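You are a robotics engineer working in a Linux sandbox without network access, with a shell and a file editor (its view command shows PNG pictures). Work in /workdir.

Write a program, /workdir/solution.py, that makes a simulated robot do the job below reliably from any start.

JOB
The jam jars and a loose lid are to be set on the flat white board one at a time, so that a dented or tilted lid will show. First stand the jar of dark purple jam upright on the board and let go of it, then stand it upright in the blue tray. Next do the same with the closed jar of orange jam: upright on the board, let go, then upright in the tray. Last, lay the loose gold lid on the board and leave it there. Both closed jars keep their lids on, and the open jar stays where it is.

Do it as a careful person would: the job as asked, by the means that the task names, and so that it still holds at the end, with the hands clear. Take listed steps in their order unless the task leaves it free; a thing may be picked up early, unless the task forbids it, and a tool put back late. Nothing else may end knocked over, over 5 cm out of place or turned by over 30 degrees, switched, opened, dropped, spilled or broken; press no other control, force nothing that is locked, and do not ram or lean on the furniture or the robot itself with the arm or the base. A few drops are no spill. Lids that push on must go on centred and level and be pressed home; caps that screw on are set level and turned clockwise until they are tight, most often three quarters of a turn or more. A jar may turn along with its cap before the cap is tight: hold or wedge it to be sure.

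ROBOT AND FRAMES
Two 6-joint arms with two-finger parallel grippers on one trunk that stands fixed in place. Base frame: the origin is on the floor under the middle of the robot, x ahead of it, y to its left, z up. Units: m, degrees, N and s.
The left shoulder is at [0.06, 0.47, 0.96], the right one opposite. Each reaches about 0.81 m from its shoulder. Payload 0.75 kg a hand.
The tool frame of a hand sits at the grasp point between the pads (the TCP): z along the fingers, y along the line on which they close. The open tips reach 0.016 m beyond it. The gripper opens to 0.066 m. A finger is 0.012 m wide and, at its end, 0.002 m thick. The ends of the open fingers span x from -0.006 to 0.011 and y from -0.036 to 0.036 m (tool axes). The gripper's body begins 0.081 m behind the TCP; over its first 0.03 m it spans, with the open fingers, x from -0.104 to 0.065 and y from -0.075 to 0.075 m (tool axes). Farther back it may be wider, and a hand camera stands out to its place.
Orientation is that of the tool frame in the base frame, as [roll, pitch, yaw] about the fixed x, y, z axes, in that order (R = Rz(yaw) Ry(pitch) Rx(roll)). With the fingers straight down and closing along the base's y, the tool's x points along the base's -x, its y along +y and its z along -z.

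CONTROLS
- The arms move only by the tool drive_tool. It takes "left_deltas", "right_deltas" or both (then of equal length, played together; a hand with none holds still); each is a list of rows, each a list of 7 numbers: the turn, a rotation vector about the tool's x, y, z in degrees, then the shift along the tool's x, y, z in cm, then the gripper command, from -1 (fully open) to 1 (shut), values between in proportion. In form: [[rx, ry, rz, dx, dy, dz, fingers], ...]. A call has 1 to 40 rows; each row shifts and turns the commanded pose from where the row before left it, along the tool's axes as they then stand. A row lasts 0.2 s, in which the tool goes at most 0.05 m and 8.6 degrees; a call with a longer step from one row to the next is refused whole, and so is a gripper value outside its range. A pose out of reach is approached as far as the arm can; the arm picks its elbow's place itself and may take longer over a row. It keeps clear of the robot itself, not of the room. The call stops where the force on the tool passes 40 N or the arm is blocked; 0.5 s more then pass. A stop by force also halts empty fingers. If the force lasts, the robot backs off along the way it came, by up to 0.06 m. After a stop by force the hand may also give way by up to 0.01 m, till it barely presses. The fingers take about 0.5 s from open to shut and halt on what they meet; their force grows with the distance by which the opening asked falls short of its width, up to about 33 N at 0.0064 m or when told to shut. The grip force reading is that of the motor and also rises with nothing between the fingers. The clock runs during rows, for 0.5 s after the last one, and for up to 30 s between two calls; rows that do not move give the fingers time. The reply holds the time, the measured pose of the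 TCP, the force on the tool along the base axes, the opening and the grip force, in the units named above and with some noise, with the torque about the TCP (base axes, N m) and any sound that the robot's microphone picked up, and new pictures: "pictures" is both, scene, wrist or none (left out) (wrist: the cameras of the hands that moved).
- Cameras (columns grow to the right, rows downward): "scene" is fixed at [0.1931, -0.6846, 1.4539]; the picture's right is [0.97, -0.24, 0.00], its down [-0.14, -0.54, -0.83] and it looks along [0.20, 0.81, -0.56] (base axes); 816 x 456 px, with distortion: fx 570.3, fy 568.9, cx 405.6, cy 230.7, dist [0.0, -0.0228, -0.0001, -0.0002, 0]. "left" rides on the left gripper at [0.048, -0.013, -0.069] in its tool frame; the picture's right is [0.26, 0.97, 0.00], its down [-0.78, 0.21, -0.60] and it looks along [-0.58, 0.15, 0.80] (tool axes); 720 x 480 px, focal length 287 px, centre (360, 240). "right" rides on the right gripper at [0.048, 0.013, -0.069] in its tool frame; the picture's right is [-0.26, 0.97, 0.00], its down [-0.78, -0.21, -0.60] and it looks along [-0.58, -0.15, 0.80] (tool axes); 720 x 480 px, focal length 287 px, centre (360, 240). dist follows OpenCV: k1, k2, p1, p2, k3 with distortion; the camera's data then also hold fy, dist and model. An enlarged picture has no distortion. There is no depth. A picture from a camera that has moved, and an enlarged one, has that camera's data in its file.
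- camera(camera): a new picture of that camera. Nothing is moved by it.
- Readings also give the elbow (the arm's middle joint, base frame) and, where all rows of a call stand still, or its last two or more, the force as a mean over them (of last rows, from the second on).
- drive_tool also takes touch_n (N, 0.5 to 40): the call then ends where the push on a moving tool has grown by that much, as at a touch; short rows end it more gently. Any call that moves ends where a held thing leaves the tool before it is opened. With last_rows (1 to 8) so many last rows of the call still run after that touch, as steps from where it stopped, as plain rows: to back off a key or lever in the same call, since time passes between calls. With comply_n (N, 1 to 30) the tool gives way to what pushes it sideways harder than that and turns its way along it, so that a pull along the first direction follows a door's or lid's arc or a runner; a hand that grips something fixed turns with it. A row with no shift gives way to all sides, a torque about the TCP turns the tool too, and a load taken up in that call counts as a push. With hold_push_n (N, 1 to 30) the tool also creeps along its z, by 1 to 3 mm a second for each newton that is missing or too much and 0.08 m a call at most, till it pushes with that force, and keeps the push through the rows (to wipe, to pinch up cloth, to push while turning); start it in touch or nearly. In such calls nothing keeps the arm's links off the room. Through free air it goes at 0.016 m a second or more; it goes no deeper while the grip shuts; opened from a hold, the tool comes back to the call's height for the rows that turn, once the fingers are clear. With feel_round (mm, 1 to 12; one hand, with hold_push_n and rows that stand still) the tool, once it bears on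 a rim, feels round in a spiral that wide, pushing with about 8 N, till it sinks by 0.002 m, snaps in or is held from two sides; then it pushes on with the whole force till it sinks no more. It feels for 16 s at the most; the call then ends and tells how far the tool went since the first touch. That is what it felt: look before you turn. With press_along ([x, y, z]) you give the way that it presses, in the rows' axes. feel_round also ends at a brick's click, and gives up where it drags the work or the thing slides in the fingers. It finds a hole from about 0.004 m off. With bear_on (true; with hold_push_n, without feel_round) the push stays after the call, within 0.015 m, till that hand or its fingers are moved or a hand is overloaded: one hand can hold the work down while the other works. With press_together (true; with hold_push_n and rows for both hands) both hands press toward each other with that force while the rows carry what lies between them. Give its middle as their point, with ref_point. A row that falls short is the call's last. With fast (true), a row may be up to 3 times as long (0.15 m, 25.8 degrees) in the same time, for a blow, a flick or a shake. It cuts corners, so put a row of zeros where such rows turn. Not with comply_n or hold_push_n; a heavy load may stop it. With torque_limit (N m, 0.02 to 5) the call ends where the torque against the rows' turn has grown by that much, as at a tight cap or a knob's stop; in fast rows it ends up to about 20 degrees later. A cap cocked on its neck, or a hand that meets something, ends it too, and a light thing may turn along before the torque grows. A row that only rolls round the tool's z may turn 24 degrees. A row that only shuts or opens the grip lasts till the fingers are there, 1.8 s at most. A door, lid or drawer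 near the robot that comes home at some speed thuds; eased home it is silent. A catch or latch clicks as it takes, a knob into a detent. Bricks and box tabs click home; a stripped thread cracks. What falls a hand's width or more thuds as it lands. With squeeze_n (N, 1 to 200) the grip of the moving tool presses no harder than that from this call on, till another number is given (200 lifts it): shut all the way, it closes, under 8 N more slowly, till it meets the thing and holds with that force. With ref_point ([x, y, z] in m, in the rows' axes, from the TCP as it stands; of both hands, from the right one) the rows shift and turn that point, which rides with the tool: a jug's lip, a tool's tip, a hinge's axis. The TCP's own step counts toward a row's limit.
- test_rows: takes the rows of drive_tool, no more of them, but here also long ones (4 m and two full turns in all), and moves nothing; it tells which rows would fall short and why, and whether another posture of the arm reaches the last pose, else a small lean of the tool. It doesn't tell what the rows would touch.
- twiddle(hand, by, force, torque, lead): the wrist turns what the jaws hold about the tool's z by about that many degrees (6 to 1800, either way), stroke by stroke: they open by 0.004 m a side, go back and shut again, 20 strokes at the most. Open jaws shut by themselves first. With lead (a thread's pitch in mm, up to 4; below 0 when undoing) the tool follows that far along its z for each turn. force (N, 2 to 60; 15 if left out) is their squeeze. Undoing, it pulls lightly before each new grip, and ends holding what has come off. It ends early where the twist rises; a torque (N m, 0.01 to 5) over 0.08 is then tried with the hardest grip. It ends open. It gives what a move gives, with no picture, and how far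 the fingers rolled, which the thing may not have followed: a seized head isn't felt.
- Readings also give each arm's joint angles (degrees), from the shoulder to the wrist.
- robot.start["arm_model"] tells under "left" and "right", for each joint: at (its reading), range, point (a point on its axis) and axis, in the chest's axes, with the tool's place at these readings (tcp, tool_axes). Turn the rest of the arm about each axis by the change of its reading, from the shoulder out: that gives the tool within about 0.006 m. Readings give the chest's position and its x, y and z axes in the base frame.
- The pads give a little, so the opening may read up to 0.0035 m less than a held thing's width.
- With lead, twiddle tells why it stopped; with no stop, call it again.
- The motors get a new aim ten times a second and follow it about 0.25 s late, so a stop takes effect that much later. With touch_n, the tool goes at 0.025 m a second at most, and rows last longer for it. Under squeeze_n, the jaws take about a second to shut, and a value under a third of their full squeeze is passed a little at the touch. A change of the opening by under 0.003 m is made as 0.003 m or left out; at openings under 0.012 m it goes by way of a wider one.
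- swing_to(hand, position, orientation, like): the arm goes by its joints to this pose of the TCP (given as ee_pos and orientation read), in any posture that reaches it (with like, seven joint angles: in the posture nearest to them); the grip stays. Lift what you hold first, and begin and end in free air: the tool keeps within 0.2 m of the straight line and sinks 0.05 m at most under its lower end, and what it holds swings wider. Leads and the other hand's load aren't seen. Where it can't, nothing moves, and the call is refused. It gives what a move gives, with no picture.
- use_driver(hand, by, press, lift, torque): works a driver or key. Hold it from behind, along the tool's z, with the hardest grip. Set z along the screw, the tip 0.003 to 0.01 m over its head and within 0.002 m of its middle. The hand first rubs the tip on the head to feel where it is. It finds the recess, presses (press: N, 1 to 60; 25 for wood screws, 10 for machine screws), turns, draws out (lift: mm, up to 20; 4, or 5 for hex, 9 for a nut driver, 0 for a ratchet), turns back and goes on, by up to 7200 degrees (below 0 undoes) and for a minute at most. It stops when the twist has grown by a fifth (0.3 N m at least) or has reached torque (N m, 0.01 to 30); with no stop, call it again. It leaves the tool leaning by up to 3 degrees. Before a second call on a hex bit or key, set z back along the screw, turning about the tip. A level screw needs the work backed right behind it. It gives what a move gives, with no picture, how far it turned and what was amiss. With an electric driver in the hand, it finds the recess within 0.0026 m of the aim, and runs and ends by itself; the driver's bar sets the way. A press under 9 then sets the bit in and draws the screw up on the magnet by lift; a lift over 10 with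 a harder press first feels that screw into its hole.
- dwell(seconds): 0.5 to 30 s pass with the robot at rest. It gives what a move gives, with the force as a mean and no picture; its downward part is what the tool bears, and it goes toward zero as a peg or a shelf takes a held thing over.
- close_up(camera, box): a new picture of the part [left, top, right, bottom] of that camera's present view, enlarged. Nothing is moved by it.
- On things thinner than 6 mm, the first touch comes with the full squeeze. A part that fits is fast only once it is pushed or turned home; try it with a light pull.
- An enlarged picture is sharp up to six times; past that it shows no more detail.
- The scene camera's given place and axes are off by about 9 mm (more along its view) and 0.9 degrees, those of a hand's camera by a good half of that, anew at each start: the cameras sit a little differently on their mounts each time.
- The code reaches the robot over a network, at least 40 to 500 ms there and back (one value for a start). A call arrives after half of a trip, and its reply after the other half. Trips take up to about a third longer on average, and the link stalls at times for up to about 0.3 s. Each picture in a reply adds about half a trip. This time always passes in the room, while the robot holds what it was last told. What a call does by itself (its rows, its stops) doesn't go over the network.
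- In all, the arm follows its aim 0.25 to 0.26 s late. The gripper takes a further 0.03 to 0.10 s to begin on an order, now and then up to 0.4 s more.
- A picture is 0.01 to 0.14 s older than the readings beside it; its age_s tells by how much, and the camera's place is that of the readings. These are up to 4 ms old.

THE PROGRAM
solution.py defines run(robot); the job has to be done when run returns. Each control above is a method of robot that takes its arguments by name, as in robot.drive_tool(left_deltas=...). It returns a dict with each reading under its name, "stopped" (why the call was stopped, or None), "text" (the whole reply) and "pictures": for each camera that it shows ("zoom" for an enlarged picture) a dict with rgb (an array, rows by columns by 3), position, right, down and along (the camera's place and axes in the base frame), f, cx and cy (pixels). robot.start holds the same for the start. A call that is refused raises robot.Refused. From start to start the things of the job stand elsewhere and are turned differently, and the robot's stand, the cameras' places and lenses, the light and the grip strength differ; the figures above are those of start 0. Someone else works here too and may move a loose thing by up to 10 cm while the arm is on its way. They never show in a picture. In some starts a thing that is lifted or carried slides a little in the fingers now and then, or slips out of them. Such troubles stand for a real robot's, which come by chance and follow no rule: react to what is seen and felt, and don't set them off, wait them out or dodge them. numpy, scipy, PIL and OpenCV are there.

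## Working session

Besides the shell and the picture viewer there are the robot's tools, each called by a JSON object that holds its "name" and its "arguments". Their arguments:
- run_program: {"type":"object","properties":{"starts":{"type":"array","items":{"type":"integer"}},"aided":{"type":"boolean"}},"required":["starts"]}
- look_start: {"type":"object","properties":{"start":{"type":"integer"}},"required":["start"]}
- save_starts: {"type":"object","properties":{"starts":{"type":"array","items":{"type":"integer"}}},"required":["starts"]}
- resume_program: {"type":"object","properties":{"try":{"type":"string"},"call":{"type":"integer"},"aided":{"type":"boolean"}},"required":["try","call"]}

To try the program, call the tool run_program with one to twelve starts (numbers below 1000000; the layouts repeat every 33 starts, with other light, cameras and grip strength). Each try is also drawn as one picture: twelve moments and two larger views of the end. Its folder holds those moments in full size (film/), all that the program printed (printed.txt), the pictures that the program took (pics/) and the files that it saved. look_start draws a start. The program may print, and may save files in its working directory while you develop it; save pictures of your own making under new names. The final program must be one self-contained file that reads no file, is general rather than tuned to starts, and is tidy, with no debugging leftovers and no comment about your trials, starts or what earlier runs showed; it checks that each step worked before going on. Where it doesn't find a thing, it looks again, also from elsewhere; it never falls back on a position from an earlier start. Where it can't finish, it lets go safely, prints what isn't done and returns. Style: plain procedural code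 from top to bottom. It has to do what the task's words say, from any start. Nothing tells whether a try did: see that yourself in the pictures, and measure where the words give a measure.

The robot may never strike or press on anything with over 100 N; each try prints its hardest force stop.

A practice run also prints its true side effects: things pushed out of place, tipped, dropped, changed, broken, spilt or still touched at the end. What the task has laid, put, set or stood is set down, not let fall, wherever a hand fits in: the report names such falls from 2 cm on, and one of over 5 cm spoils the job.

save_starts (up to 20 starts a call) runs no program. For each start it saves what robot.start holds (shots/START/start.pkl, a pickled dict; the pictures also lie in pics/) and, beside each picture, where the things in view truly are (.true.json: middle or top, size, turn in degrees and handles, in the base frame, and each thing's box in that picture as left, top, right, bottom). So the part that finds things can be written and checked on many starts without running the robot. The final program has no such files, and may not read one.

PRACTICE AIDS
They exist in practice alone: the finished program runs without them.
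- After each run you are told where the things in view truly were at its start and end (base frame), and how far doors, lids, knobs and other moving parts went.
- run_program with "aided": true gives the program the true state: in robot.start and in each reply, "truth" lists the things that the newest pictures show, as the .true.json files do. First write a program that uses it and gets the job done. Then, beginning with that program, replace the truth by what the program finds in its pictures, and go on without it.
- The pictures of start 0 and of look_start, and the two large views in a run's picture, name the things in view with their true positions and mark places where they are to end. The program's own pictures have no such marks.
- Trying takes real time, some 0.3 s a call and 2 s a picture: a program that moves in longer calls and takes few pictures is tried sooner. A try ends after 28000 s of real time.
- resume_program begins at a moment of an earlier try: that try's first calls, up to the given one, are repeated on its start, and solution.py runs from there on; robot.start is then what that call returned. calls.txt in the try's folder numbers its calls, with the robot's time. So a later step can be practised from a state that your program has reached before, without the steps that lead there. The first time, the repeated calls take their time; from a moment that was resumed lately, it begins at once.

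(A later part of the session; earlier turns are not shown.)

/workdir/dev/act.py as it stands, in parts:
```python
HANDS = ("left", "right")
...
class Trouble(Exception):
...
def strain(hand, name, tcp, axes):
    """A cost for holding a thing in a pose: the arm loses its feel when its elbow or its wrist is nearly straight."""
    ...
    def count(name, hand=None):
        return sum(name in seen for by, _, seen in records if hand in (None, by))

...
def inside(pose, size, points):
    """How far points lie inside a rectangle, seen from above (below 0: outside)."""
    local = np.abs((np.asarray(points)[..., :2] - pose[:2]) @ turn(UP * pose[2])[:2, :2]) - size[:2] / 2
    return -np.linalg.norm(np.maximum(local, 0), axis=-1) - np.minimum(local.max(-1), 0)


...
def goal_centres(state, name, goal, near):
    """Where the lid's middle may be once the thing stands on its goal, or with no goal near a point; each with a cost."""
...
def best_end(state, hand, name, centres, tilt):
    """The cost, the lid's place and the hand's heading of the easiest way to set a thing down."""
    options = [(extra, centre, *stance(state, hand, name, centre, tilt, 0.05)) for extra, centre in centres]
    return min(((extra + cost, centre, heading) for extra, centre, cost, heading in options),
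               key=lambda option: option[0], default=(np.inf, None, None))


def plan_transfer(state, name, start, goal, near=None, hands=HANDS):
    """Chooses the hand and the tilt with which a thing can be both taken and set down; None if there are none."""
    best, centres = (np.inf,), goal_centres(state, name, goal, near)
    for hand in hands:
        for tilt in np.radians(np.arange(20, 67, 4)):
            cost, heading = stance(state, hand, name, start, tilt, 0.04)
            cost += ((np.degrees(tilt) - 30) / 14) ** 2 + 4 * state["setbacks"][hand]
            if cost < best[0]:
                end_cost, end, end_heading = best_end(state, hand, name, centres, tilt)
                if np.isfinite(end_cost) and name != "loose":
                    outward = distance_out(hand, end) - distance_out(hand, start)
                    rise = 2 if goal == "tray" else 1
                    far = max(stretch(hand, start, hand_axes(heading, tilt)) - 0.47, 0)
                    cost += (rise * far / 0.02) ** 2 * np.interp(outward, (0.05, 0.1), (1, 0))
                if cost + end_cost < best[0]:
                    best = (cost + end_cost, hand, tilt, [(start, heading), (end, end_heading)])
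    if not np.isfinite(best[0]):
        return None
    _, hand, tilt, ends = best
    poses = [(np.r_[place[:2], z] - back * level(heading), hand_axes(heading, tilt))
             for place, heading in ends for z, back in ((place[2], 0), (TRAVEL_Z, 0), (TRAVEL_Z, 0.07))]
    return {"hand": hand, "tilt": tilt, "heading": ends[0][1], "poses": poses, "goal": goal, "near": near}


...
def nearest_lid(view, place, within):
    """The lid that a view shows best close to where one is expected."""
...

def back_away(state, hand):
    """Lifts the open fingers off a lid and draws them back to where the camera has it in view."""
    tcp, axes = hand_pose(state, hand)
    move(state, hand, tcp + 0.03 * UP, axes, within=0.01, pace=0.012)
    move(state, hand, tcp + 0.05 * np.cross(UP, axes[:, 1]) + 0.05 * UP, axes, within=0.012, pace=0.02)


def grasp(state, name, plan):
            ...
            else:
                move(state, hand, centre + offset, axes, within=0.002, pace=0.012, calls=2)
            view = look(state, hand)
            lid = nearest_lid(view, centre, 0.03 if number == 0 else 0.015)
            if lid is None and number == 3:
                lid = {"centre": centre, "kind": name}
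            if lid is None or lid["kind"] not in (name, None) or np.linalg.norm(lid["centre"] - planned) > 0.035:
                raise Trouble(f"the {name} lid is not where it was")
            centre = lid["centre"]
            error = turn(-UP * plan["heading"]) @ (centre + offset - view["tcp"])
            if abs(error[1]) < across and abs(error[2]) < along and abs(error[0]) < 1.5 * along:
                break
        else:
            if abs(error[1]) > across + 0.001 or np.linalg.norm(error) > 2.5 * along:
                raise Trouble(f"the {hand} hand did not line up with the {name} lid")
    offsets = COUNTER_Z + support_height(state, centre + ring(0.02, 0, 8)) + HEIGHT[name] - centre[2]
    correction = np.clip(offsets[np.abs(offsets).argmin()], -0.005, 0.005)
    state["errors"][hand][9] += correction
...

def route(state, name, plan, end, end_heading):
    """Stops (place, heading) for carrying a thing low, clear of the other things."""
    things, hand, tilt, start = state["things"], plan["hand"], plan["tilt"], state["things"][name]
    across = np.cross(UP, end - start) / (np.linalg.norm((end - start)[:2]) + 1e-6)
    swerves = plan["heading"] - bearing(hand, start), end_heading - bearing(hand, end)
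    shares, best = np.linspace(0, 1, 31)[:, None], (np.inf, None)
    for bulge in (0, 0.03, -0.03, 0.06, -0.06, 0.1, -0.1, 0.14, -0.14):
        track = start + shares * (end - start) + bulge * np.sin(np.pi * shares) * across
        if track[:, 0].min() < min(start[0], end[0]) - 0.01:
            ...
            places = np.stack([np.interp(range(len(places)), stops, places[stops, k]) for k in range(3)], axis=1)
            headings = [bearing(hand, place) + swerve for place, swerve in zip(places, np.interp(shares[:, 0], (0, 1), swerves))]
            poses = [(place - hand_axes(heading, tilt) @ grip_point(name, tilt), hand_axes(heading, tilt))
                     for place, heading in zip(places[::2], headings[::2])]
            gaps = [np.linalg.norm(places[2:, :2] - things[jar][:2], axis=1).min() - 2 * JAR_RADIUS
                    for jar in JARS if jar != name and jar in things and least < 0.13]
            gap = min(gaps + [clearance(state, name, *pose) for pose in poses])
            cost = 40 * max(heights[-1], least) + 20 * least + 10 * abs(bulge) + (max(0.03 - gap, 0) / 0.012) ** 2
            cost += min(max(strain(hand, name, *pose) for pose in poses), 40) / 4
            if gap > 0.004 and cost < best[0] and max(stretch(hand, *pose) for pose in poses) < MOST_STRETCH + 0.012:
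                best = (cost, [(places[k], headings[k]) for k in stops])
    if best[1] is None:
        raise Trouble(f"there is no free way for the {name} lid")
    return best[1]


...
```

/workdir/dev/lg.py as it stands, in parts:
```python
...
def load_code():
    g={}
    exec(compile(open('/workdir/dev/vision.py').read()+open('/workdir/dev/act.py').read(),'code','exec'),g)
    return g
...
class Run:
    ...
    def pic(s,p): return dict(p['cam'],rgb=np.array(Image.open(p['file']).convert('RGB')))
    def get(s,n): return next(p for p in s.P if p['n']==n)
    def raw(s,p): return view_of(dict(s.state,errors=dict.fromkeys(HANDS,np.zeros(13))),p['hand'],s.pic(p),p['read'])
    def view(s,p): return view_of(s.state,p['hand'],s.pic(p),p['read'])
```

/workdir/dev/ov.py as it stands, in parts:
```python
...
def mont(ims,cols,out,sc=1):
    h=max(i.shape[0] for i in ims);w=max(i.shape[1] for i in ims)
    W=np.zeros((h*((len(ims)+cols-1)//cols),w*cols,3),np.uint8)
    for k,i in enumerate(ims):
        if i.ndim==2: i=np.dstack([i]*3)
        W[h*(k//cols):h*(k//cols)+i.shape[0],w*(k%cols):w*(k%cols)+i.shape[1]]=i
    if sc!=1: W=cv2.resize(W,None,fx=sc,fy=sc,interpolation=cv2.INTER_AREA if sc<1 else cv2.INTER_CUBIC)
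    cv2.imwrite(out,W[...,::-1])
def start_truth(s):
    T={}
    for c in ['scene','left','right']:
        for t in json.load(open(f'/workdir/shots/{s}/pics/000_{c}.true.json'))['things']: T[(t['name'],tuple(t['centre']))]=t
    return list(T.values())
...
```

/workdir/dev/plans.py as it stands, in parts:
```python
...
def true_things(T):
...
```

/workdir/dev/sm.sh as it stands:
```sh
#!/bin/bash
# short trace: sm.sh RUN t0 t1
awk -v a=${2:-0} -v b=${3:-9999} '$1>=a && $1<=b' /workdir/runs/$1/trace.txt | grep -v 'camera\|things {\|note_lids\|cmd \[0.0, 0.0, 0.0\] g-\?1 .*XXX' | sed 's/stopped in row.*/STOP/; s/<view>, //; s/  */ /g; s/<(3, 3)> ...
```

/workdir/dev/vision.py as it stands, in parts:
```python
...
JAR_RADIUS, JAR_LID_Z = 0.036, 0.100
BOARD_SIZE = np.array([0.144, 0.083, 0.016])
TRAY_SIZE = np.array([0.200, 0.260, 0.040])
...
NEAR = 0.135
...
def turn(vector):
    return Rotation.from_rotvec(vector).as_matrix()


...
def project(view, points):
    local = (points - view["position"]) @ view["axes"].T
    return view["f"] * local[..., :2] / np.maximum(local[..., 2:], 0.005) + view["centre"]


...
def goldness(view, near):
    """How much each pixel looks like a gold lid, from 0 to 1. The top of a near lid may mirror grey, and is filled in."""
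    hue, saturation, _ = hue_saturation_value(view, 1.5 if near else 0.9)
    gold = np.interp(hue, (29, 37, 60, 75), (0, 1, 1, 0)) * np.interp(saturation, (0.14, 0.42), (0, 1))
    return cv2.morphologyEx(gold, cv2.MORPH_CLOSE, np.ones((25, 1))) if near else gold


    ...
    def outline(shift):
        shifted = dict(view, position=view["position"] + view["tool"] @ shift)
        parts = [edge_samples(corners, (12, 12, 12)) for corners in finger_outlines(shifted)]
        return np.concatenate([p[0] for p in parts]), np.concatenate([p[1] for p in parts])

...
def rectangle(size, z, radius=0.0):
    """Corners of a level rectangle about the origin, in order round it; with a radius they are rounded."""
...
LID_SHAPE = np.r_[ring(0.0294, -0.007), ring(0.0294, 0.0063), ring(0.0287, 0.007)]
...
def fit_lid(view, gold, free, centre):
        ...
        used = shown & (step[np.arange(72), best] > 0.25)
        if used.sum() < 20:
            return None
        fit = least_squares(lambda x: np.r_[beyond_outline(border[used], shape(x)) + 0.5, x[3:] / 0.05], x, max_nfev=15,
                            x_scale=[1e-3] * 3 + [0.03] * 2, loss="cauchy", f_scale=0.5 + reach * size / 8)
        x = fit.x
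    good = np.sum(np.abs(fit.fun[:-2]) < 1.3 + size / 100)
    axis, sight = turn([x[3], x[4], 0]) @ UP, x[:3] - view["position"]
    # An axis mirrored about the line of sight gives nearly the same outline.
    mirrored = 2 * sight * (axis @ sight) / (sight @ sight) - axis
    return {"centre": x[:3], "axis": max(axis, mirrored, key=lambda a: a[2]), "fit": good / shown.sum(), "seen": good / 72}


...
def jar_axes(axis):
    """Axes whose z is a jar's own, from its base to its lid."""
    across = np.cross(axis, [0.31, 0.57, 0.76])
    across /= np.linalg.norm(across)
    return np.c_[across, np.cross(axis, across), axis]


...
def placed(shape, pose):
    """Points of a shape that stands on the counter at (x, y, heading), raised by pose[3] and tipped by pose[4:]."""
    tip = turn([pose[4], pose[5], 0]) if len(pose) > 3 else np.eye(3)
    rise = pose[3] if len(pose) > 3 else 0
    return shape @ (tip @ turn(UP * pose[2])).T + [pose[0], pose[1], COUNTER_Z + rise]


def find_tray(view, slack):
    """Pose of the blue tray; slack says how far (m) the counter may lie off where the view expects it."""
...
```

```bash
cd /workdir; W=190 dev/sm.sh 012_start38 138 166 | grep -v "cmd \[0.0,0.0,0.0\]\|goal_in_view\|>> let_go\|let_go ->\|TRUTH" | tail -34; W=250 dev/sm.sh 012_start68 398 404 | grep "nearest_lid\|stands_on\|TRUTH\|lower"
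```

```text
139.4 #119 l cmd [23.5,-39.9,-52.5] g-1 at [0.2864,-0.001,0.9844] F [-4.2,11.6,0.7] q [10,102,2,27] gap 0.066 0.1 
140.3 #120 l cmd [-3.3,4.8,-9.6] g-1 at [0.2853,0.0007,0.9802] F [0.8,-1.7,5.8] q [10,102,2,26] gap 0.066 0.0 
141.1 nearest_lid ([0.2951,-0.0273,0.9552],0.0150) -> {centre:[0.2965,-0.0292,0.9537],axis:[0.0005,0.0271,0.9996],fit:0.7500,seen:0.7500,kind:purple}
143.0 #123 l cmd [10.9,-20.7,-6.6] g-1 at [0.293,-0.0176,0.9681] F [-8.0,13.1,-2.4] q [14,98,3,26] gap 0.066 0.1 
143.9 nearest_lid ([0.2965,-0.0292,0.9537],0.0150) -> {centre:[0.2967,-0.0291,0.9539],axis:[0.0005,0.0208,0.9998],fit:0.8333,seen:0.8333,kind:purple}
145.2 #126 l cmd [0.6,3.0,-0.4] g-1 at [0.2947,-0.0177,0.9686] F [-0.3,0.3,1.9] q [15,98,3,26] gap 0.066 0.2 
146.0 nearest_lid ([0.2967,-0.0291,0.9539],0.0150) -> {centre:[0.2968,-0.0291,0.9542],axis:[0.0006,0.0207,0.9998],fit:0.8333,seen:0.8333,kind:purple}
147.8 #129 l cmd [4.8,-13.8,-4.8] g-1 at [0.3005,-0.0273,0.962] F [-5.5,14.0,0.1] q [17,96,2,26] gap 0.066 0.1 
148.6 nearest_lid ([0.2968,-0.0291,0.9542],0.0150) -> {centre:[0.2917,-0.0247,0.9562],axis:[0.0513,-0.0116,0.9986],fit:0.7361,seen:0.7361,kind:purple}
150.3 #132 l cmd [-8.2,7.1,14.0] g-1 at [0.2939,-0.0244,0.9612] F [7.7,-15.2,-2.8] q [16,97,1,26] gap 0.066 0.0 
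151.3 #133 l cmd [2.5,1.0,4.5] g-1 at [0.2952,-0.023,0.9647] F [6.9,-14.3,-1.4] q [16,97,3,26] gap 0.066 0.0 
152.1 nearest_lid ([0.2917,-0.0247,0.9562],0.0150) -> {centre:[0.2969,-0.0292,0.9538],axis:[-0.0015,0.0184,0.9998],fit:0.7778,seen:0.7778,kind:purple}
153.9 #136 l cmd [5.6,-8.6,-13.7] g-1 at [0.2987,-0.0294,0.9673] F [-7.1,13.9,-1.4] q [17,96,3,26] gap 0.066 0.0 
154.7 #137 l cmd [1.0,1.8,-5.5] g-1 at [0.3006,-0.0291,0.9645] F [-2.0,2.8,5.1] q [17,95,3,26] gap 0.066 0.1 
155.6 nearest_lid ([0.2969,-0.0292,0.9538],0.0150) -> {centre:[0.2913,-0.0244,0.9566],axis:[0.07,-0.0058,0.9975],fit:0.7361,seen:0.7361,kind:purple}
157.3 #140 l cmd [-8.5,5.7,16.3] g-1 at [0.2952,-0.0233,0.9631] F [8.9,-15.6,-0.6] q [16,97,2,26] gap 0.066 0.0 
158.1 #141 l cmd [-1.1,-0.3,2.9] g-1 at [0.2939,-0.0234,0.9648] F [5.6,-10.1,-5.3] q [16,97,2,26] gap 0.066 0.1 
158.9 nearest_lid ([0.2913,-0.0244,0.9566],0.0150) -> {centre:[0.2966,-0.0285,0.9543],axis:[0.0056,0.0159,0.9999],fit:0.7778,seen:0.7778,kind:purple}
160.8 #144 l cmd [8.7,-7.7,-11.9] g-1 at [0.2982,-0.0288,0.9691] F [-7.3,13.0,-0.4] q [16,96,3,26] gap 0.066 0.1 
161.6 #145 l cmd [1.4,1.9,-6.5] g-1 at [0.2997,-0.029,0.9665] F [-3.9,3.4,4.3] q [17,96,2,26] gap 0.066 0.0 
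162.4 nearest_lid ([0.2966,-0.0285,0.9543],0.0150) -> {centre:[0.2906,-0.0239,0.9568],axis:[0.0634,-0.0144,0.9979],fit:0.6806,seen:0.6806,kind:purple}
164.2 #148 l cmd [-9.4,7.3,13.3] g-1 at [0.2934,-0.0239,0.9623] F [7.4,-15.6,-2.8] q [16,97,1,26] gap 0.066 0.1 
165.1 #149 l cmd [1.8,1.5,3.8] g-1 at [0.293,-0.0224,0.9641] F [6.7,-16.8,-1.7] q [16,97,3,26] gap 0.066 0.0 
165.9 nearest_lid ([0.2906,-0.0239,0.9568],0.0150) -> {centre:[0.2964,-0.0288,0.9541],axis:[0.0035,0.0161,0.9999],fit:0.7917,seen:0.7917,kind:purple}
165.9 !! grasp Trouble('the left hand did not line up with the purple lid')
165.9 >> recover (,purple,{hand:left,tilt:0.6981,heading:-1.1299,goal:tray,near:None})
165.9 recover -> False
403.4 nearest_lid ([0.6253,0.0327,0.9436],0.0400) -> {centre:[0.6242,0.0321,0.9387],axis:[0.5908,-0.2109,0.7787],fit:0.9306,seen:0.9306,kind:orange}
403.4 stands_on (,left,orange,tray) -> False
403.4 TRUTH blu [0.642,0.132,0.895] t0 ; mel [0.445,0.1,0.847] t0 ; har [0.673,0.052,0.859] t0 ; apr [0.625,0.031,0.895] t0 ; lid [0.44,-0.22,0.847] t0 ; lid [0.625,0.031,0.943] t0 ; lid [0.642,0.132,0.943] t0 ; apr [0.557,-0.225,0.891] t0
403.4 TRUTH blu [0.642,0.132,0.895] t0 ; mel [0.445,0.1,0.847] t0 ; har [0.673,0.052,0.859] t0 ; apr [0.625,0.031,0.895] t0 ; lid [0.44,-0.22,0.847] t0 ; lid [0.625,0.031,0.943] t0 ; lid [0.642,0.132,0.943] t0 ; apr [0.557,-0.225,0.891] t0
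```

```bash
cd /workdir && cat /tmp/show.py; grep -n "camera left" runs/012_start68/trace.txt | awk '$1 ~ /:403.4/' ; grep "camera left" runs/012_start38/trace.txt | awk '$1>=145 && $1<=156'; grep "camera left" runs/012_start84/trace.txt | awk '$1>=320 && $1<=330'
```

```text
import sys; sys.path.insert(0,'/workdir/dev')
from lg import *
ims=[]
for a in sys.argv[2:]:
    run,ns=a.split(':'); R=Run(run)
    for n in ns.split(','):
        p=min(R.P,key=lambda p:abs(p['n']-int(n))); im=R.pic(p)['rgb'].copy(); cv2.putText(im,f"{run[-2:]} {p['hand'][0]}{p['n']}",(10,470),0,1,(0,255,0),2); ims.append(im)
mont(ims,min(len(ims),2 if len(ims)<5 else 3),'/workdir/m.png',float(sys.argv[1]))
482:403.4       #280 camera left
488:403.4       #281 camera left
146.0       #128 camera left
148.6       #131 camera left
152.1       #135 camera left
155.6       #139 camera left
320.0       #319 camera left
322.5       #322 camera left
325.1       #324 camera left
328.7       #328 camera left
```

```bash
cd /workdir && cat > dev/showfit.py <<'E'
"""showfit.py RUN:n[:x,y,z] ... -> m.png: picture with nearest_lid fit (red), true lid (green), and goldness"""
import sys; sys.path.insert(0,'/workdir/dev')
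from lg import *
ims=[]
for a in sys.argv[1:]:
    a=a.split(':'); R=Run(a[0]); p=R.get(int(a[1])); v=R.view(p); im=R.pic(p)['rgb'].copy()
    L=[np.array(t['centre']) for t in p['truth'] or [] if t['name']=='lid']; tr=min(L,key=lambda c:np.linalg.norm(c-v['tcp'])) if L else None
    place=np.array(eval(a[2])) if len(a)>2 else tr
    lid=nearest_lid(v,place,.03); print(a,tr,lid and {k:np.round(x,4).tolist() if k!='kind' else x for k,x in lid.items()}, 'range',round(np.linalg.norm(place-v['position']),3))
    g=np.uint8(np.dstack([goldness(v,np.linalg.norm(place-v['position'])<NEAR)]*3)*255)
    for I in (im,g):
        if lid: cv2.polylines(I,[np.int32(cv2.convexHull(np.float32(project(v,LID_SHAPE@jar_axes(lid['axis']).T+lid['centre']))))],True,(255,0,0),1)
    ims+=[im,g]
mont(ims,4 if len(ims)>4 else 2,'/workdir/m.png',.55)
E
python3 dev/showfit.py 012_start68:280 011_start47:310 012_start38:128:.2968,-.0291,.9542 012_start38:131:.2968,-.0291,.9542 012_start84:324 011_start18:320
```

```text
['012_start68', '280'] [0.625 0.031 0.943] {'centre': [0.6242, 0.0321, 0.9383], 'axis': [0.5908, -0.2109, 0.7787], 'fit': 0.9306, 'seen': 0.9306, 'kind': 'orange'} range 0.152
['011_start47', '310'] [0.59  0.068 0.943] {'centre': [0.5898, 0.0763, 0.9394], 'axis': [0.7172, -0.2604, 0.6464], 'fit': 0.8611, 'seen': 0.8611, 'kind': 'orange'} range 0.156
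['012_start38', '128', '.2968,-.0291,.9542'] [ 0.301 -0.032  0.955] {'centre': [0.2968, -0.0291, 0.9562], 'axis': [0.0006, 0.0207, 0.9998], 'fit': 0.8333, 'seen': 0.8333, 'kind': 'purple'} range 0.104
['012_start38', '131', '.2968,-.0291,.9542'] [ 0.301 -0.032  0.955] {'centre': [0.2917, -0.0247, 0.9583], 'axis': [0.0513, -0.0116, 0.9986], 'fit': 0.7361, 'seen': 0.7361, 'kind': 'purple'} range 0.091
['012_start84', '324'] [0.39  0.111 0.955] {'centre': [0.3849, 0.1122, 0.9618], 'axis': [-0.2115, -0.0153, 0.9773], 'fit': 0.7222, 'seen': 0.7222, 'kind': 'orange'} range 0.106
['011_start18', '320'] [0.412 0.1   0.955] {'centre': [0.415, 0.0992, 0.9597], 'axis': [-0.0312, -0.0096, 0.9995], 'fit': 0.8056, 'seen': 0.8056, 'kind': 'orange'} range 0.104
```

View /workdir/m.png

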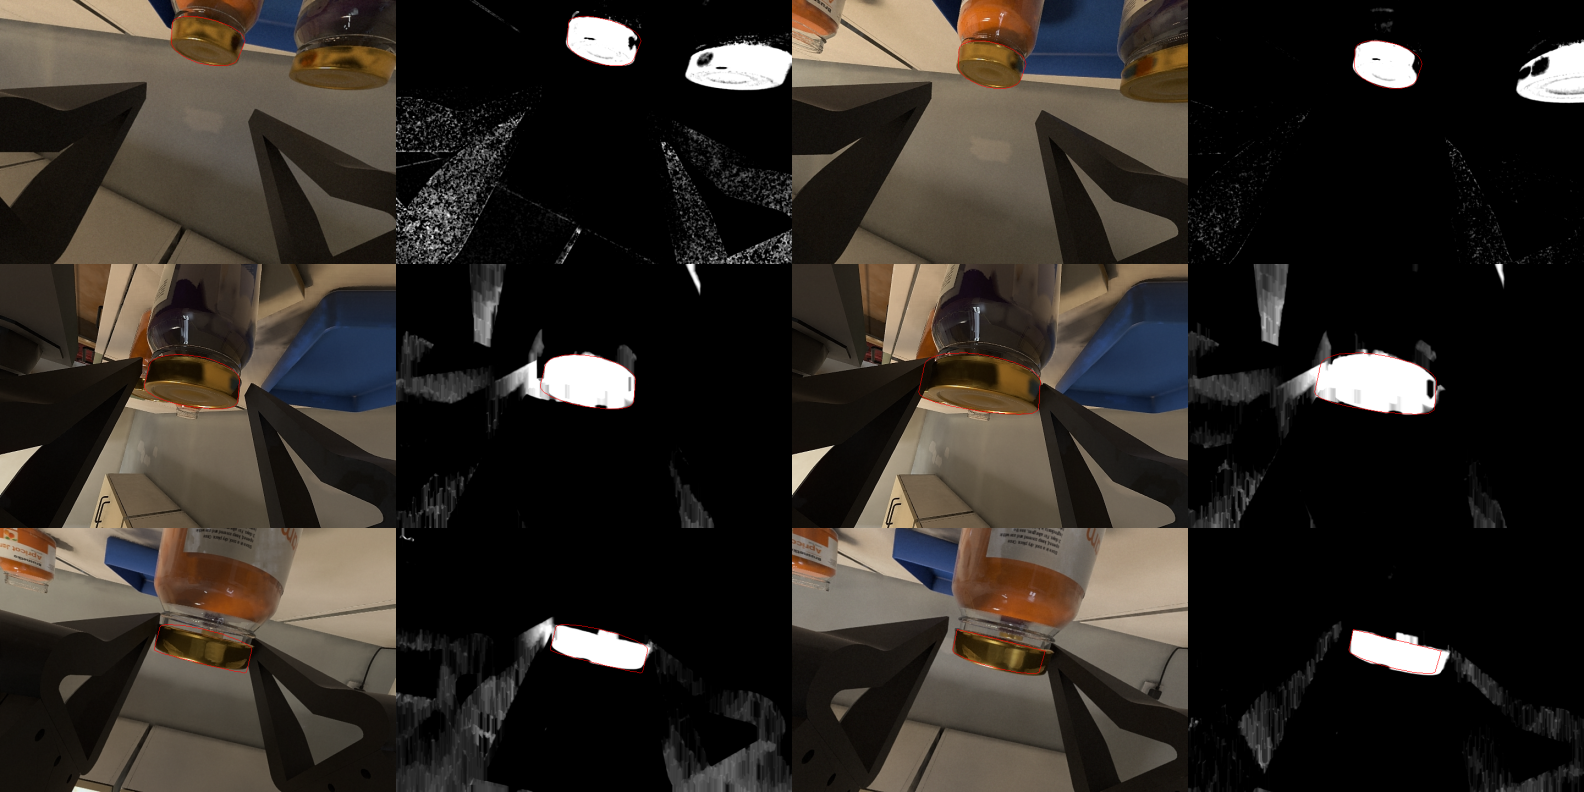

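```bash
cd /workdir && cat > dev/ed.py <<'E'
def edit(p,pairs):
    s=open(p).read()
    for a,b in pairs:
        assert s.count(a)==1,(a,s.count(a))
        s=s.replace(a,b)
    open(p,'w').write(s)
E
python3 dev/plans.py > /tmp/plans_b.txt; PYTHONPATH=dev python3 - <<'E'
from ed import edit
edit('dev/vision.py',[('''    # An axis mirrored about the line of sight gives nearly the same outline.
    mirrored = 2 * sight * (axis @ sight) / (sight @ sight) - axis
    return {"centre": x[:3], "axis": max(axis, mirrored, key=lambda a: a[2]), "fit": good / shown.sum(), "seen": good / 72}
''','''    # A lid seen from below at the same angle has nearly the same outline.
    twin = axis - 2 * sight * (axis @ sight) / (sight @ sight)
    return {"centre": x[:3], "axis": max(axis, twin, key=lambda a: a[2]), "fit": good / shown.sum(), "seen": good / 72}
''')])
edit('dev/act.py',[
('''            centre = lid["centre"]
            error = turn(''','''            centre = lid["centre"] if number < 2 else at_like_range(view, lid["centre"], centre)
            error = turn('''),
('''def back_away(state, hand):''','''def at_like_range(view, seen, known):
    """A lid's place as seen, but at about its known range: between the fingers, its width is hard to judge."""
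    sight = seen - view["position"]
    distance, wanted = np.linalg.norm(sight), np.linalg.norm(known - view["position"])
    return view["position"] + sight * np.clip(distance, wanted - 0.0015, wanted + 0.0015) / distance


def back_away(state, hand):'''),
('''def route(state, name, plan, end, end_heading):''','''def exposure(state, track):
    """The length of a track over edges, where a dropped jar would topple; toppling toward the counter's front counts most."""
    on_board, ahead = (inside(state["things"]["board"], BOARD_SIZE, track + [shift, 0, 0]) for shift in (0, 0.001))
    risk = (np.abs(on_board + 0.012) < 0.018) * (0.65 + 0.35 * (ahead - on_board) / 0.001)
    risk += 0.5 * (np.abs(inside(state["things"]["tray"], TRAY_SIZE, track)) < JAR_RADIUS)
    return risk[1:] @ np.linalg.norm(np.diff(track[:, :2], axis=0), axis=1)


def route(state, name, plan, end, end_heading):'''),
('''            cost += min(max(strain(hand, name, *pose) for pose in poses), 40) / 4
''','''            cost += min(max(strain(hand, name, *pose) for pose in poses), 40) / 4 + 60 * (name != "loose") * exposure(state, places)
'''),
])
E
python3 dev/showfit.py 012_start68:280 011_start47:310
cat > dev/routes.py <<'E'
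import sys; sys.path.insert(0,'/workdir/dev')
from plans import *
ims=[]
for s in range(20):
    st={'things':true_things(start_truth(s)),'setbacks':dict.fromkeys(HANDS,0)}; im=np.full((300,380,3),255,np.uint8)
    px=lambda p:np.int32(np.c_[190-np.atleast_2d(p)[:,1]*500+20,300-(np.atleast_2d(p)[:,0]-.2)*500])
    for n,sz,c in(('board',BOARD_SIZE,(120,120,120)),('tray',TRAY_SIZE,(0,0,255))): cv2.polylines(im,[px(placed(rectangle(sz,0),st['things'][n]))],True,c,1)
    for n in('purple','orange','open','loose'):
        if n in st['things']: cv2.circle(im,tuple(px(st['things'][n])[0].tolist()),18,(200,200,200),1)
    for (name,goal),c in zip([("purple","board"),("purple","tray"),("orange","board"),("orange","tray"),("loose","board")],[(150,0,200),(150,0,200),(255,120,0),(255,120,0),(0,160,0)]):
        pl=plan_transfer(st,name,st['things'][name],goal); h,t=pl['hand'],pl['tilt']
        cost,end,eh=best_end(st,h,name,goal_centres(st,name,goal,None),t); r=route(st,name,pl,end,eh)
        P=px(np.array([st['things'][name]]+[p for p,_ in r])); cv2.polylines(im,[P],False,c,1)
        for p in P: cv2.circle(im,tuple(p.tolist()),2,c,-1)
        st['things'][name]=end
    cv2.putText(im,str(s),(5,20),0,.6,(0,0,0),1); ims.append(im)
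mont(ims,5,'/workdir/m.png',.9)
E
python3 dev/routes.py
```

```text
['012_start68', '280'] [0.625 0.031 0.943] {'centre': [0.6242, 0.0321, 0.9383], 'axis': [0.0241, 0.0037, 0.9997], 'fit': 0.9306, 'seen': 0.9306, 'kind': 'orange'} range 0.152
['011_start47', '310'] [0.59  0.068 0.943] {'centre': [0.5898, 0.0763, 0.9394], 'axis': [0.021, -0.0038, 0.9998], 'fit': 0.8611, 'seen': 0.8611, 'kind': 'orange'} range 0.156
```

View /workdir/m.png

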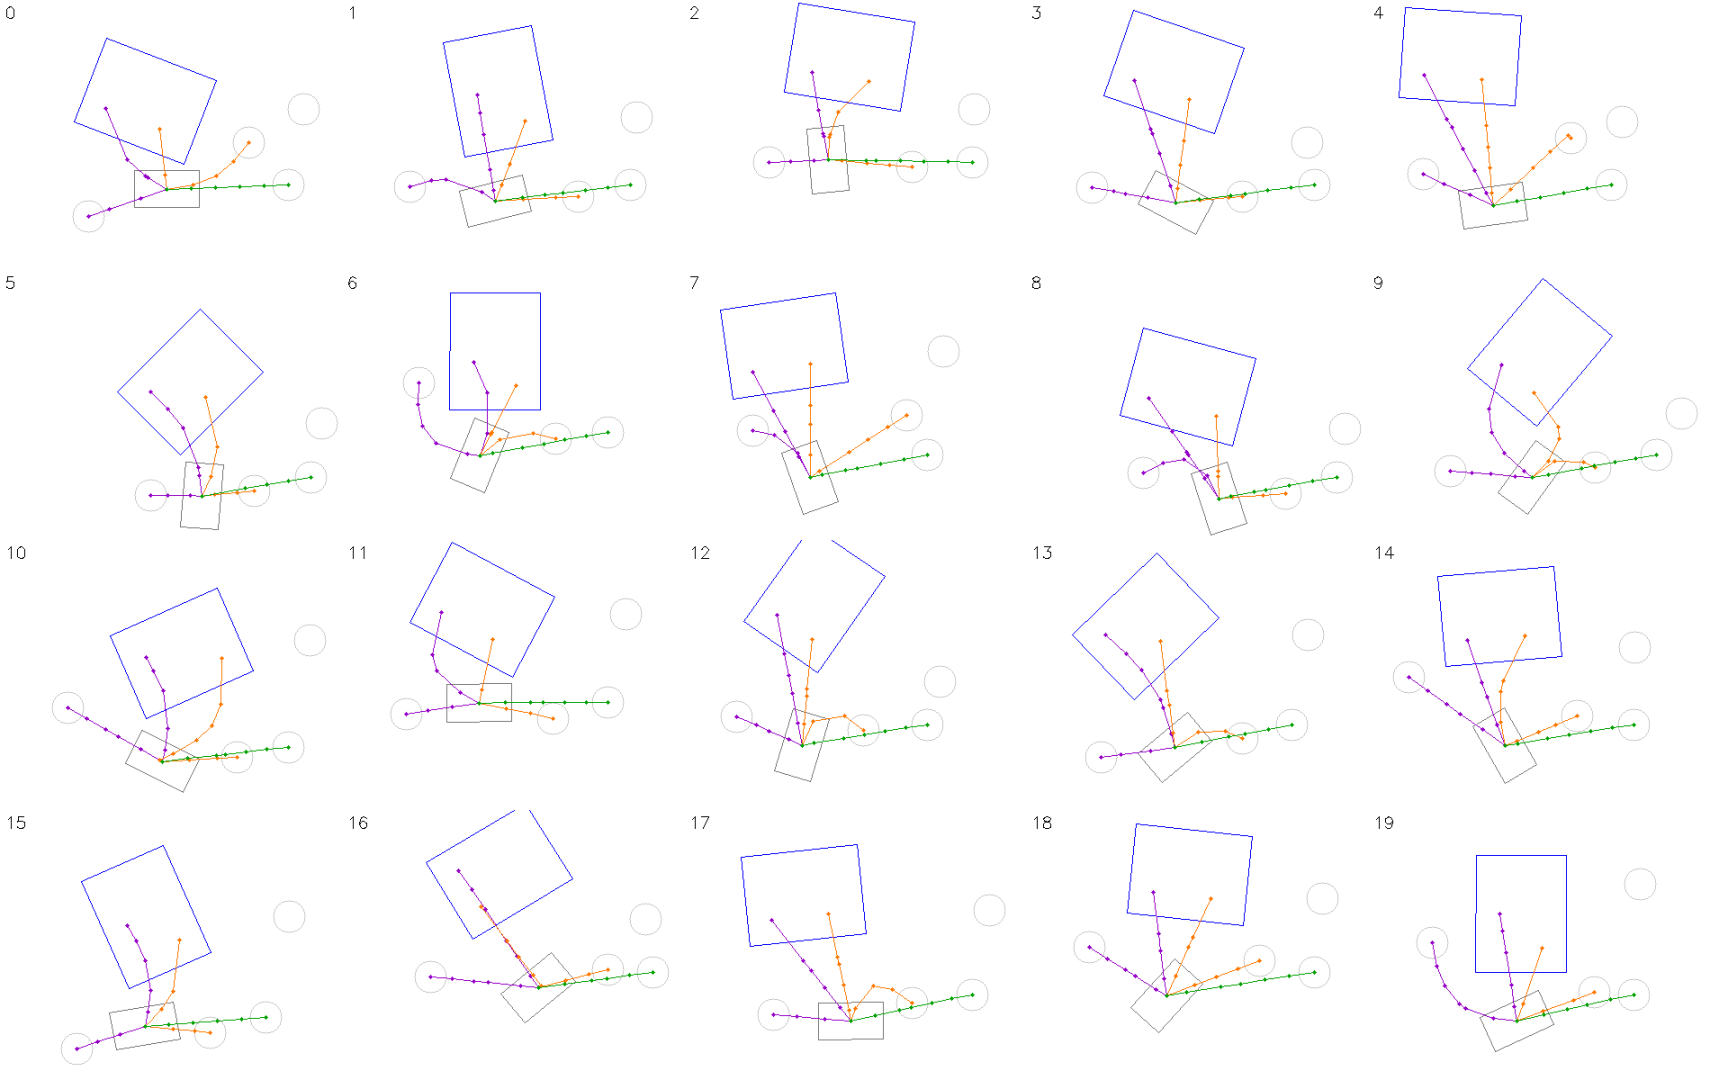

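```bash
cd /workdir && cp dev/act.py dev/act_012b.py; cp dev/vision.py dev/vision_012b.py; awk 'length>120{print FILENAME":"FNR": "$0}' dev/vision.py dev/act.py | sed 's/^dev\///' | cut -c1-175; python3 - <<'E'
import sys; sys.path.insert(0,'/workdir/dev')
from lg import *
for s in (35,38,43,46,52,84):
    R=Run(f'012_start{s}'); out=[]
    for p in R.P[:R.ns]:
        v=R.raw(p); t=find_tray(v,.01); out.append(p['hand'][0]+('T' if t and t['whole'] else 't' if t else '-'))
    print(s,*out)
E
```

```text
vision.py:96:     """How much each pixel looks like a gold lid, from 0 to 1. The top of a near lid may mirror grey, and is filled in."""
vision.py:168: JAR_PARTS = ((-0.0071, 0.027, -0.007, 0.027, LID_TOP), (-0.007, 0.0294, 0.007, 0.0294, GOLD), (0.007, 0.026, 0.016, 0.026, GLASS),
vision.py:210:         found.append(np.c_[score + 0.3 * (distance < NEAR), np.full(len(score), distance), pixels[:, 0], centres][score > 0.5])
vision.py:333:     """Fits a jar that stands, leans or lies: its lid's middle and its axis, or None if the view does not bear it out."""
vision.py:350:         x = minimize(misfit, x, method="Nelder-Mead", options={"initial_simplex": x + size * np.eye(6, 5), "maxfev": 180}).x
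vision.py:411:     sides = [np.sum((sign * inward[:, k] > TRAY_SIZE[k] / 2 - 0.035) & (np.abs(inward[:, 1 - k]) < TRAY_SIZE[1 - k] / 2 - 0.03))
vision.py:424:     things = cv2.dilate(cv2.morphologyEx(things, cv2.MORPH_OPEN, np.ones((13, 13), np.uint8)), np.ones((5, 5), np.uint8))
vision.py:443:         top, shown = (cv2.warpPerspective(image, to_picture, (size, size), flags=cv2.WARP_INVERSE_MAP | cv2.INTER_LINEAR)
vision.py:494:             return np.r_[(np.where(at_bottom, np.hypot(bottom, 0.7), top) * used).ravel(), x[3:] * [0.7, 0.2, 0.2] / slack]
vision.py:496:         fit = least_squares(misfit, pose, x_scale=[1e-3, 1e-3, 0.01, 1e-3, 0.01, 0.01], loss="cauchy", f_scale=0.7, max_nfev=25)
vision.py:533:         place = least_squares(misfit, on_level(view, contour.mean(0), COUNTER_Z + 0.045)[:2], x_scale=1e-3, max_nfev=20).x
vision.py:537:         if in_work_area(place) and share > 0.4 and cv2.contourArea(corners) < 1.25 * whole and (not best or share > best[0]):
act.py:15: OVERVIEWS = ((0.27, 0.30, 1.19, -10, 10), (0.19, 0.10, 1.19, -45, 8), (0.27, 0.18, 1.18, 0, 0), (0.19, 0.16, 1.19, -45, -8), (0.30, 0.12, 1.13, 15, 15))
act.py:87:     return (max(reach - easy, 0) / 0.015) ** 2 + (max(0.25 - np.hypot(dip, aside), 0) / 0.06) ** 2 + (min(dip, 0) / 0.1) ** 2
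act.py:94:         reply = state["robot"].drive_tool(**{hand + "_deltas": np.c_[rows, np.full(len(rows), state["grip"][hand])].tolist()}, **options)
act.py:195:     tcp = np.r_[SHOULDER[hand][:2], height] + distance * level(heading) + aside * level(heading + SIDE[hand] * np.pi / 2)
act.py:250:         return dict(zip(HANDS, x[:26].reshape(2, 13) * ERROR_SPREAD)), dict(zip(names, poses + x[26:].reshape(-1, 3) * 0.1))
act.py:266:                 parts += [(sight / ranges - expected / wanted) / noise, (ranges / wanted - 1) / 0.03 / np.sqrt(len(sight))]
act.py:345:     on_board, in_tray = inside(state["things"]["board"], BOARD_SIZE, places) > 0, inside(state["things"]["tray"], TRAY_SIZE, places) > 0
act.py:376:     shapes = [state["things"][other] + (LID_SHAPE * 1.1 if other == "loose" else np.vstack(JAR_RINGS)) for other in others]
act.py:442:     points += [[x, y, z] for x in np.linspace(-0.104, 0.065, 8) for y in np.linspace(-0.075, 0.075, 7) for z in (-0.081, -0.111)]
act.py:460:     poses = [lookout(hand, state["things"][goal], variant) for variant in range(len(LOOKOUTS))] + [overview(hand, 3)] if goal else []
act.py:472:     height, in_tray, finger = points[:, 2] - COUNTER_Z, inside(state["things"]["tray"], TRAY_SIZE, points), GRIPPER[:, 2] > -0.05
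act.py:483:     """Where in the tool's frame a lid's middle is to be: the tips end just under a jar's lid, or just over the counter."""
act.py:491:     return ((0.04, 0.07), (0.02, 0.022), (0.008, 0.007), (0, 0)) if name == "loose" else ((0.07, 0.06), (0.03, 0.016), (0.013, 0.005), (0, 0))
act.py:504:         gap = min(clearance(state, name, tcp - back * level(heading) + up * UP, axes) for back, up in approach_stages(name))
act.py:517:                    + (max(distance_out(hand, state["things"]["board"]) - 0.62, 0) / 0.02) ** 2 for hand in HANDS], axis=0)
act.py:532:     """Places round a point where a thing can stand for a while: flat, clear of the rest, and not toward the counter's edge."""
act.py:541:     cost[(gap < 0.008) | (spots[:, 0] < min(things["board"][0], things[name][0])) | (np.abs(spots[:, 1]) > 0.4)] = np.inf
act.py:550:     """Where the lid's middle may be once the thing stands on its goal, or with no goal near a point; each with a cost."""
act.py:590:     """Plans the way to the goal, or else to a place nearer to it, and checks with the idle hand that nothing has moved."""
act.py:619:                 yield (across[2] / 0.4) ** 2 + (max(abs(angle) - 1.5, 0) / 0.35) ** 2, np.c_[np.cross(across, fingers), across, fingers]
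act.py:633:             cost += 1 - roll + 4 * state["setbacks"][hand] + max(strain(hand, name, place - axes @ PIVOT, axes) for place in (centre, hang))
act.py:635:                 poses = [(centre - axes @ (PIVOT + UP * back), axes) for back in FALLEN_STAGES] + [(hang - axes @ PIVOT, axes)]
act.py:638:                     options.append((cost + (max(0.016 - gap, 0) / 0.005) ** 2, dict(plan, axes=axes, poses=plan["poses"] + poses)))
act.py:708:         within = np.array([[0.012, 0.012, 0.015], [0.004, 0.002, 0.006], [0.003, 0.002, 0.005], [0.003, 0.003, 0.003]])[number]
act.py:716:             jar = fit_jar(view, evidence, centre, axis) or (find_jar(view, evidence) if number < 2 else {"centre": centre})
act.py:717:             if jar is None or np.linalg.norm(jar["centre"] - state["things"][name]) > 0.045 or jar.get("axis", axis) @ axis < 0.85:
act.py:724:             if np.all(error < within) and abs(view["tool"][:, 1] @ axes[:, 2]) + abs(view["tool"][:, 1] @ axes[:, 0]) < 0.08:
act.py:739:     for place, axes in ((state["things"][name] + 0.025 * UP, plan["axes"]), (hang, plan["axes"]), (hang, hand_axes(plan["heading"], plan["tilt"]))):
act.py:775:     """Which points of a track to stop at, none over an edge; and how high each must be for the stretch that follows it."""
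act.py:776:     on_board, in_tray = inside(state["things"]["board"], BOARD_SIZE, track), inside(state["things"]["tray"], TRAY_SIZE, track)
act.py:790:     """The length of a track over edges, where a dropped jar would topple; toppling toward the counter's front counts most."""
act.py:811:             places[:, 2] = COUNTER_Z + HEIGHT[name] + np.maximum(heights, least)[np.searchsorted(stops, range(len(places)))]
act.py:813:             headings = [bearing(hand, place) + swerve for place, swerve in zip(places, np.interp(shares[:, 0], (0, 1), swerves))]
act.py:820:             cost += min(max(strain(hand, name, *pose) for pose in poses), 40) / 4 + 60 * (name != "loose") * exposure(state, places)
act.py:859:         cost, end, end_heading = best_end(state, hand, name, goal_centres(state, name, goal, plan["near"]), plan["tilt"])
act.py:878:     """Lowers the held thing in small steps until it is borne, and takes the push off. Gives the height left over tcp."""
act.py:934:     """Stands a thing on its goal and lets go of it. A jar that has fallen is first stood up; a failed step is tried again."""
act.py:967:     return upright and inside(state["things"][goal], BOARD_SIZE if goal == "board" else TRAY_SIZE, state["things"][name]) > 0.015
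act.py:977:              "grip": dict.fromkeys(HANDS, OPEN), "settled": dict.fromkeys(HANDS, False), "mount": dict.fromkeys(HANDS, np.zeros(3)),
act.py:987:             steps = [step for step in dict(purple="tray", orange="tray", loose="board").items() if not in_place(state, *step)]
35 lt l- lt r- rt r- lt lT rT lT rT lt lT rT rT
38 l- lT l- rt rT rt lT rT lT rt l- lT rt rt
43 lt lT lt rt rt rT lT rT lT rT rT l- lt rT rt
46 lT lT lT r- rT r- lT rT lT rT lT lt rt rT
52 lt lT lt r- rT r- lT rT lT rT lt lT rt rT
84 lt l- lt r- rT r- lT rT lT rT lt l- rT rT
```

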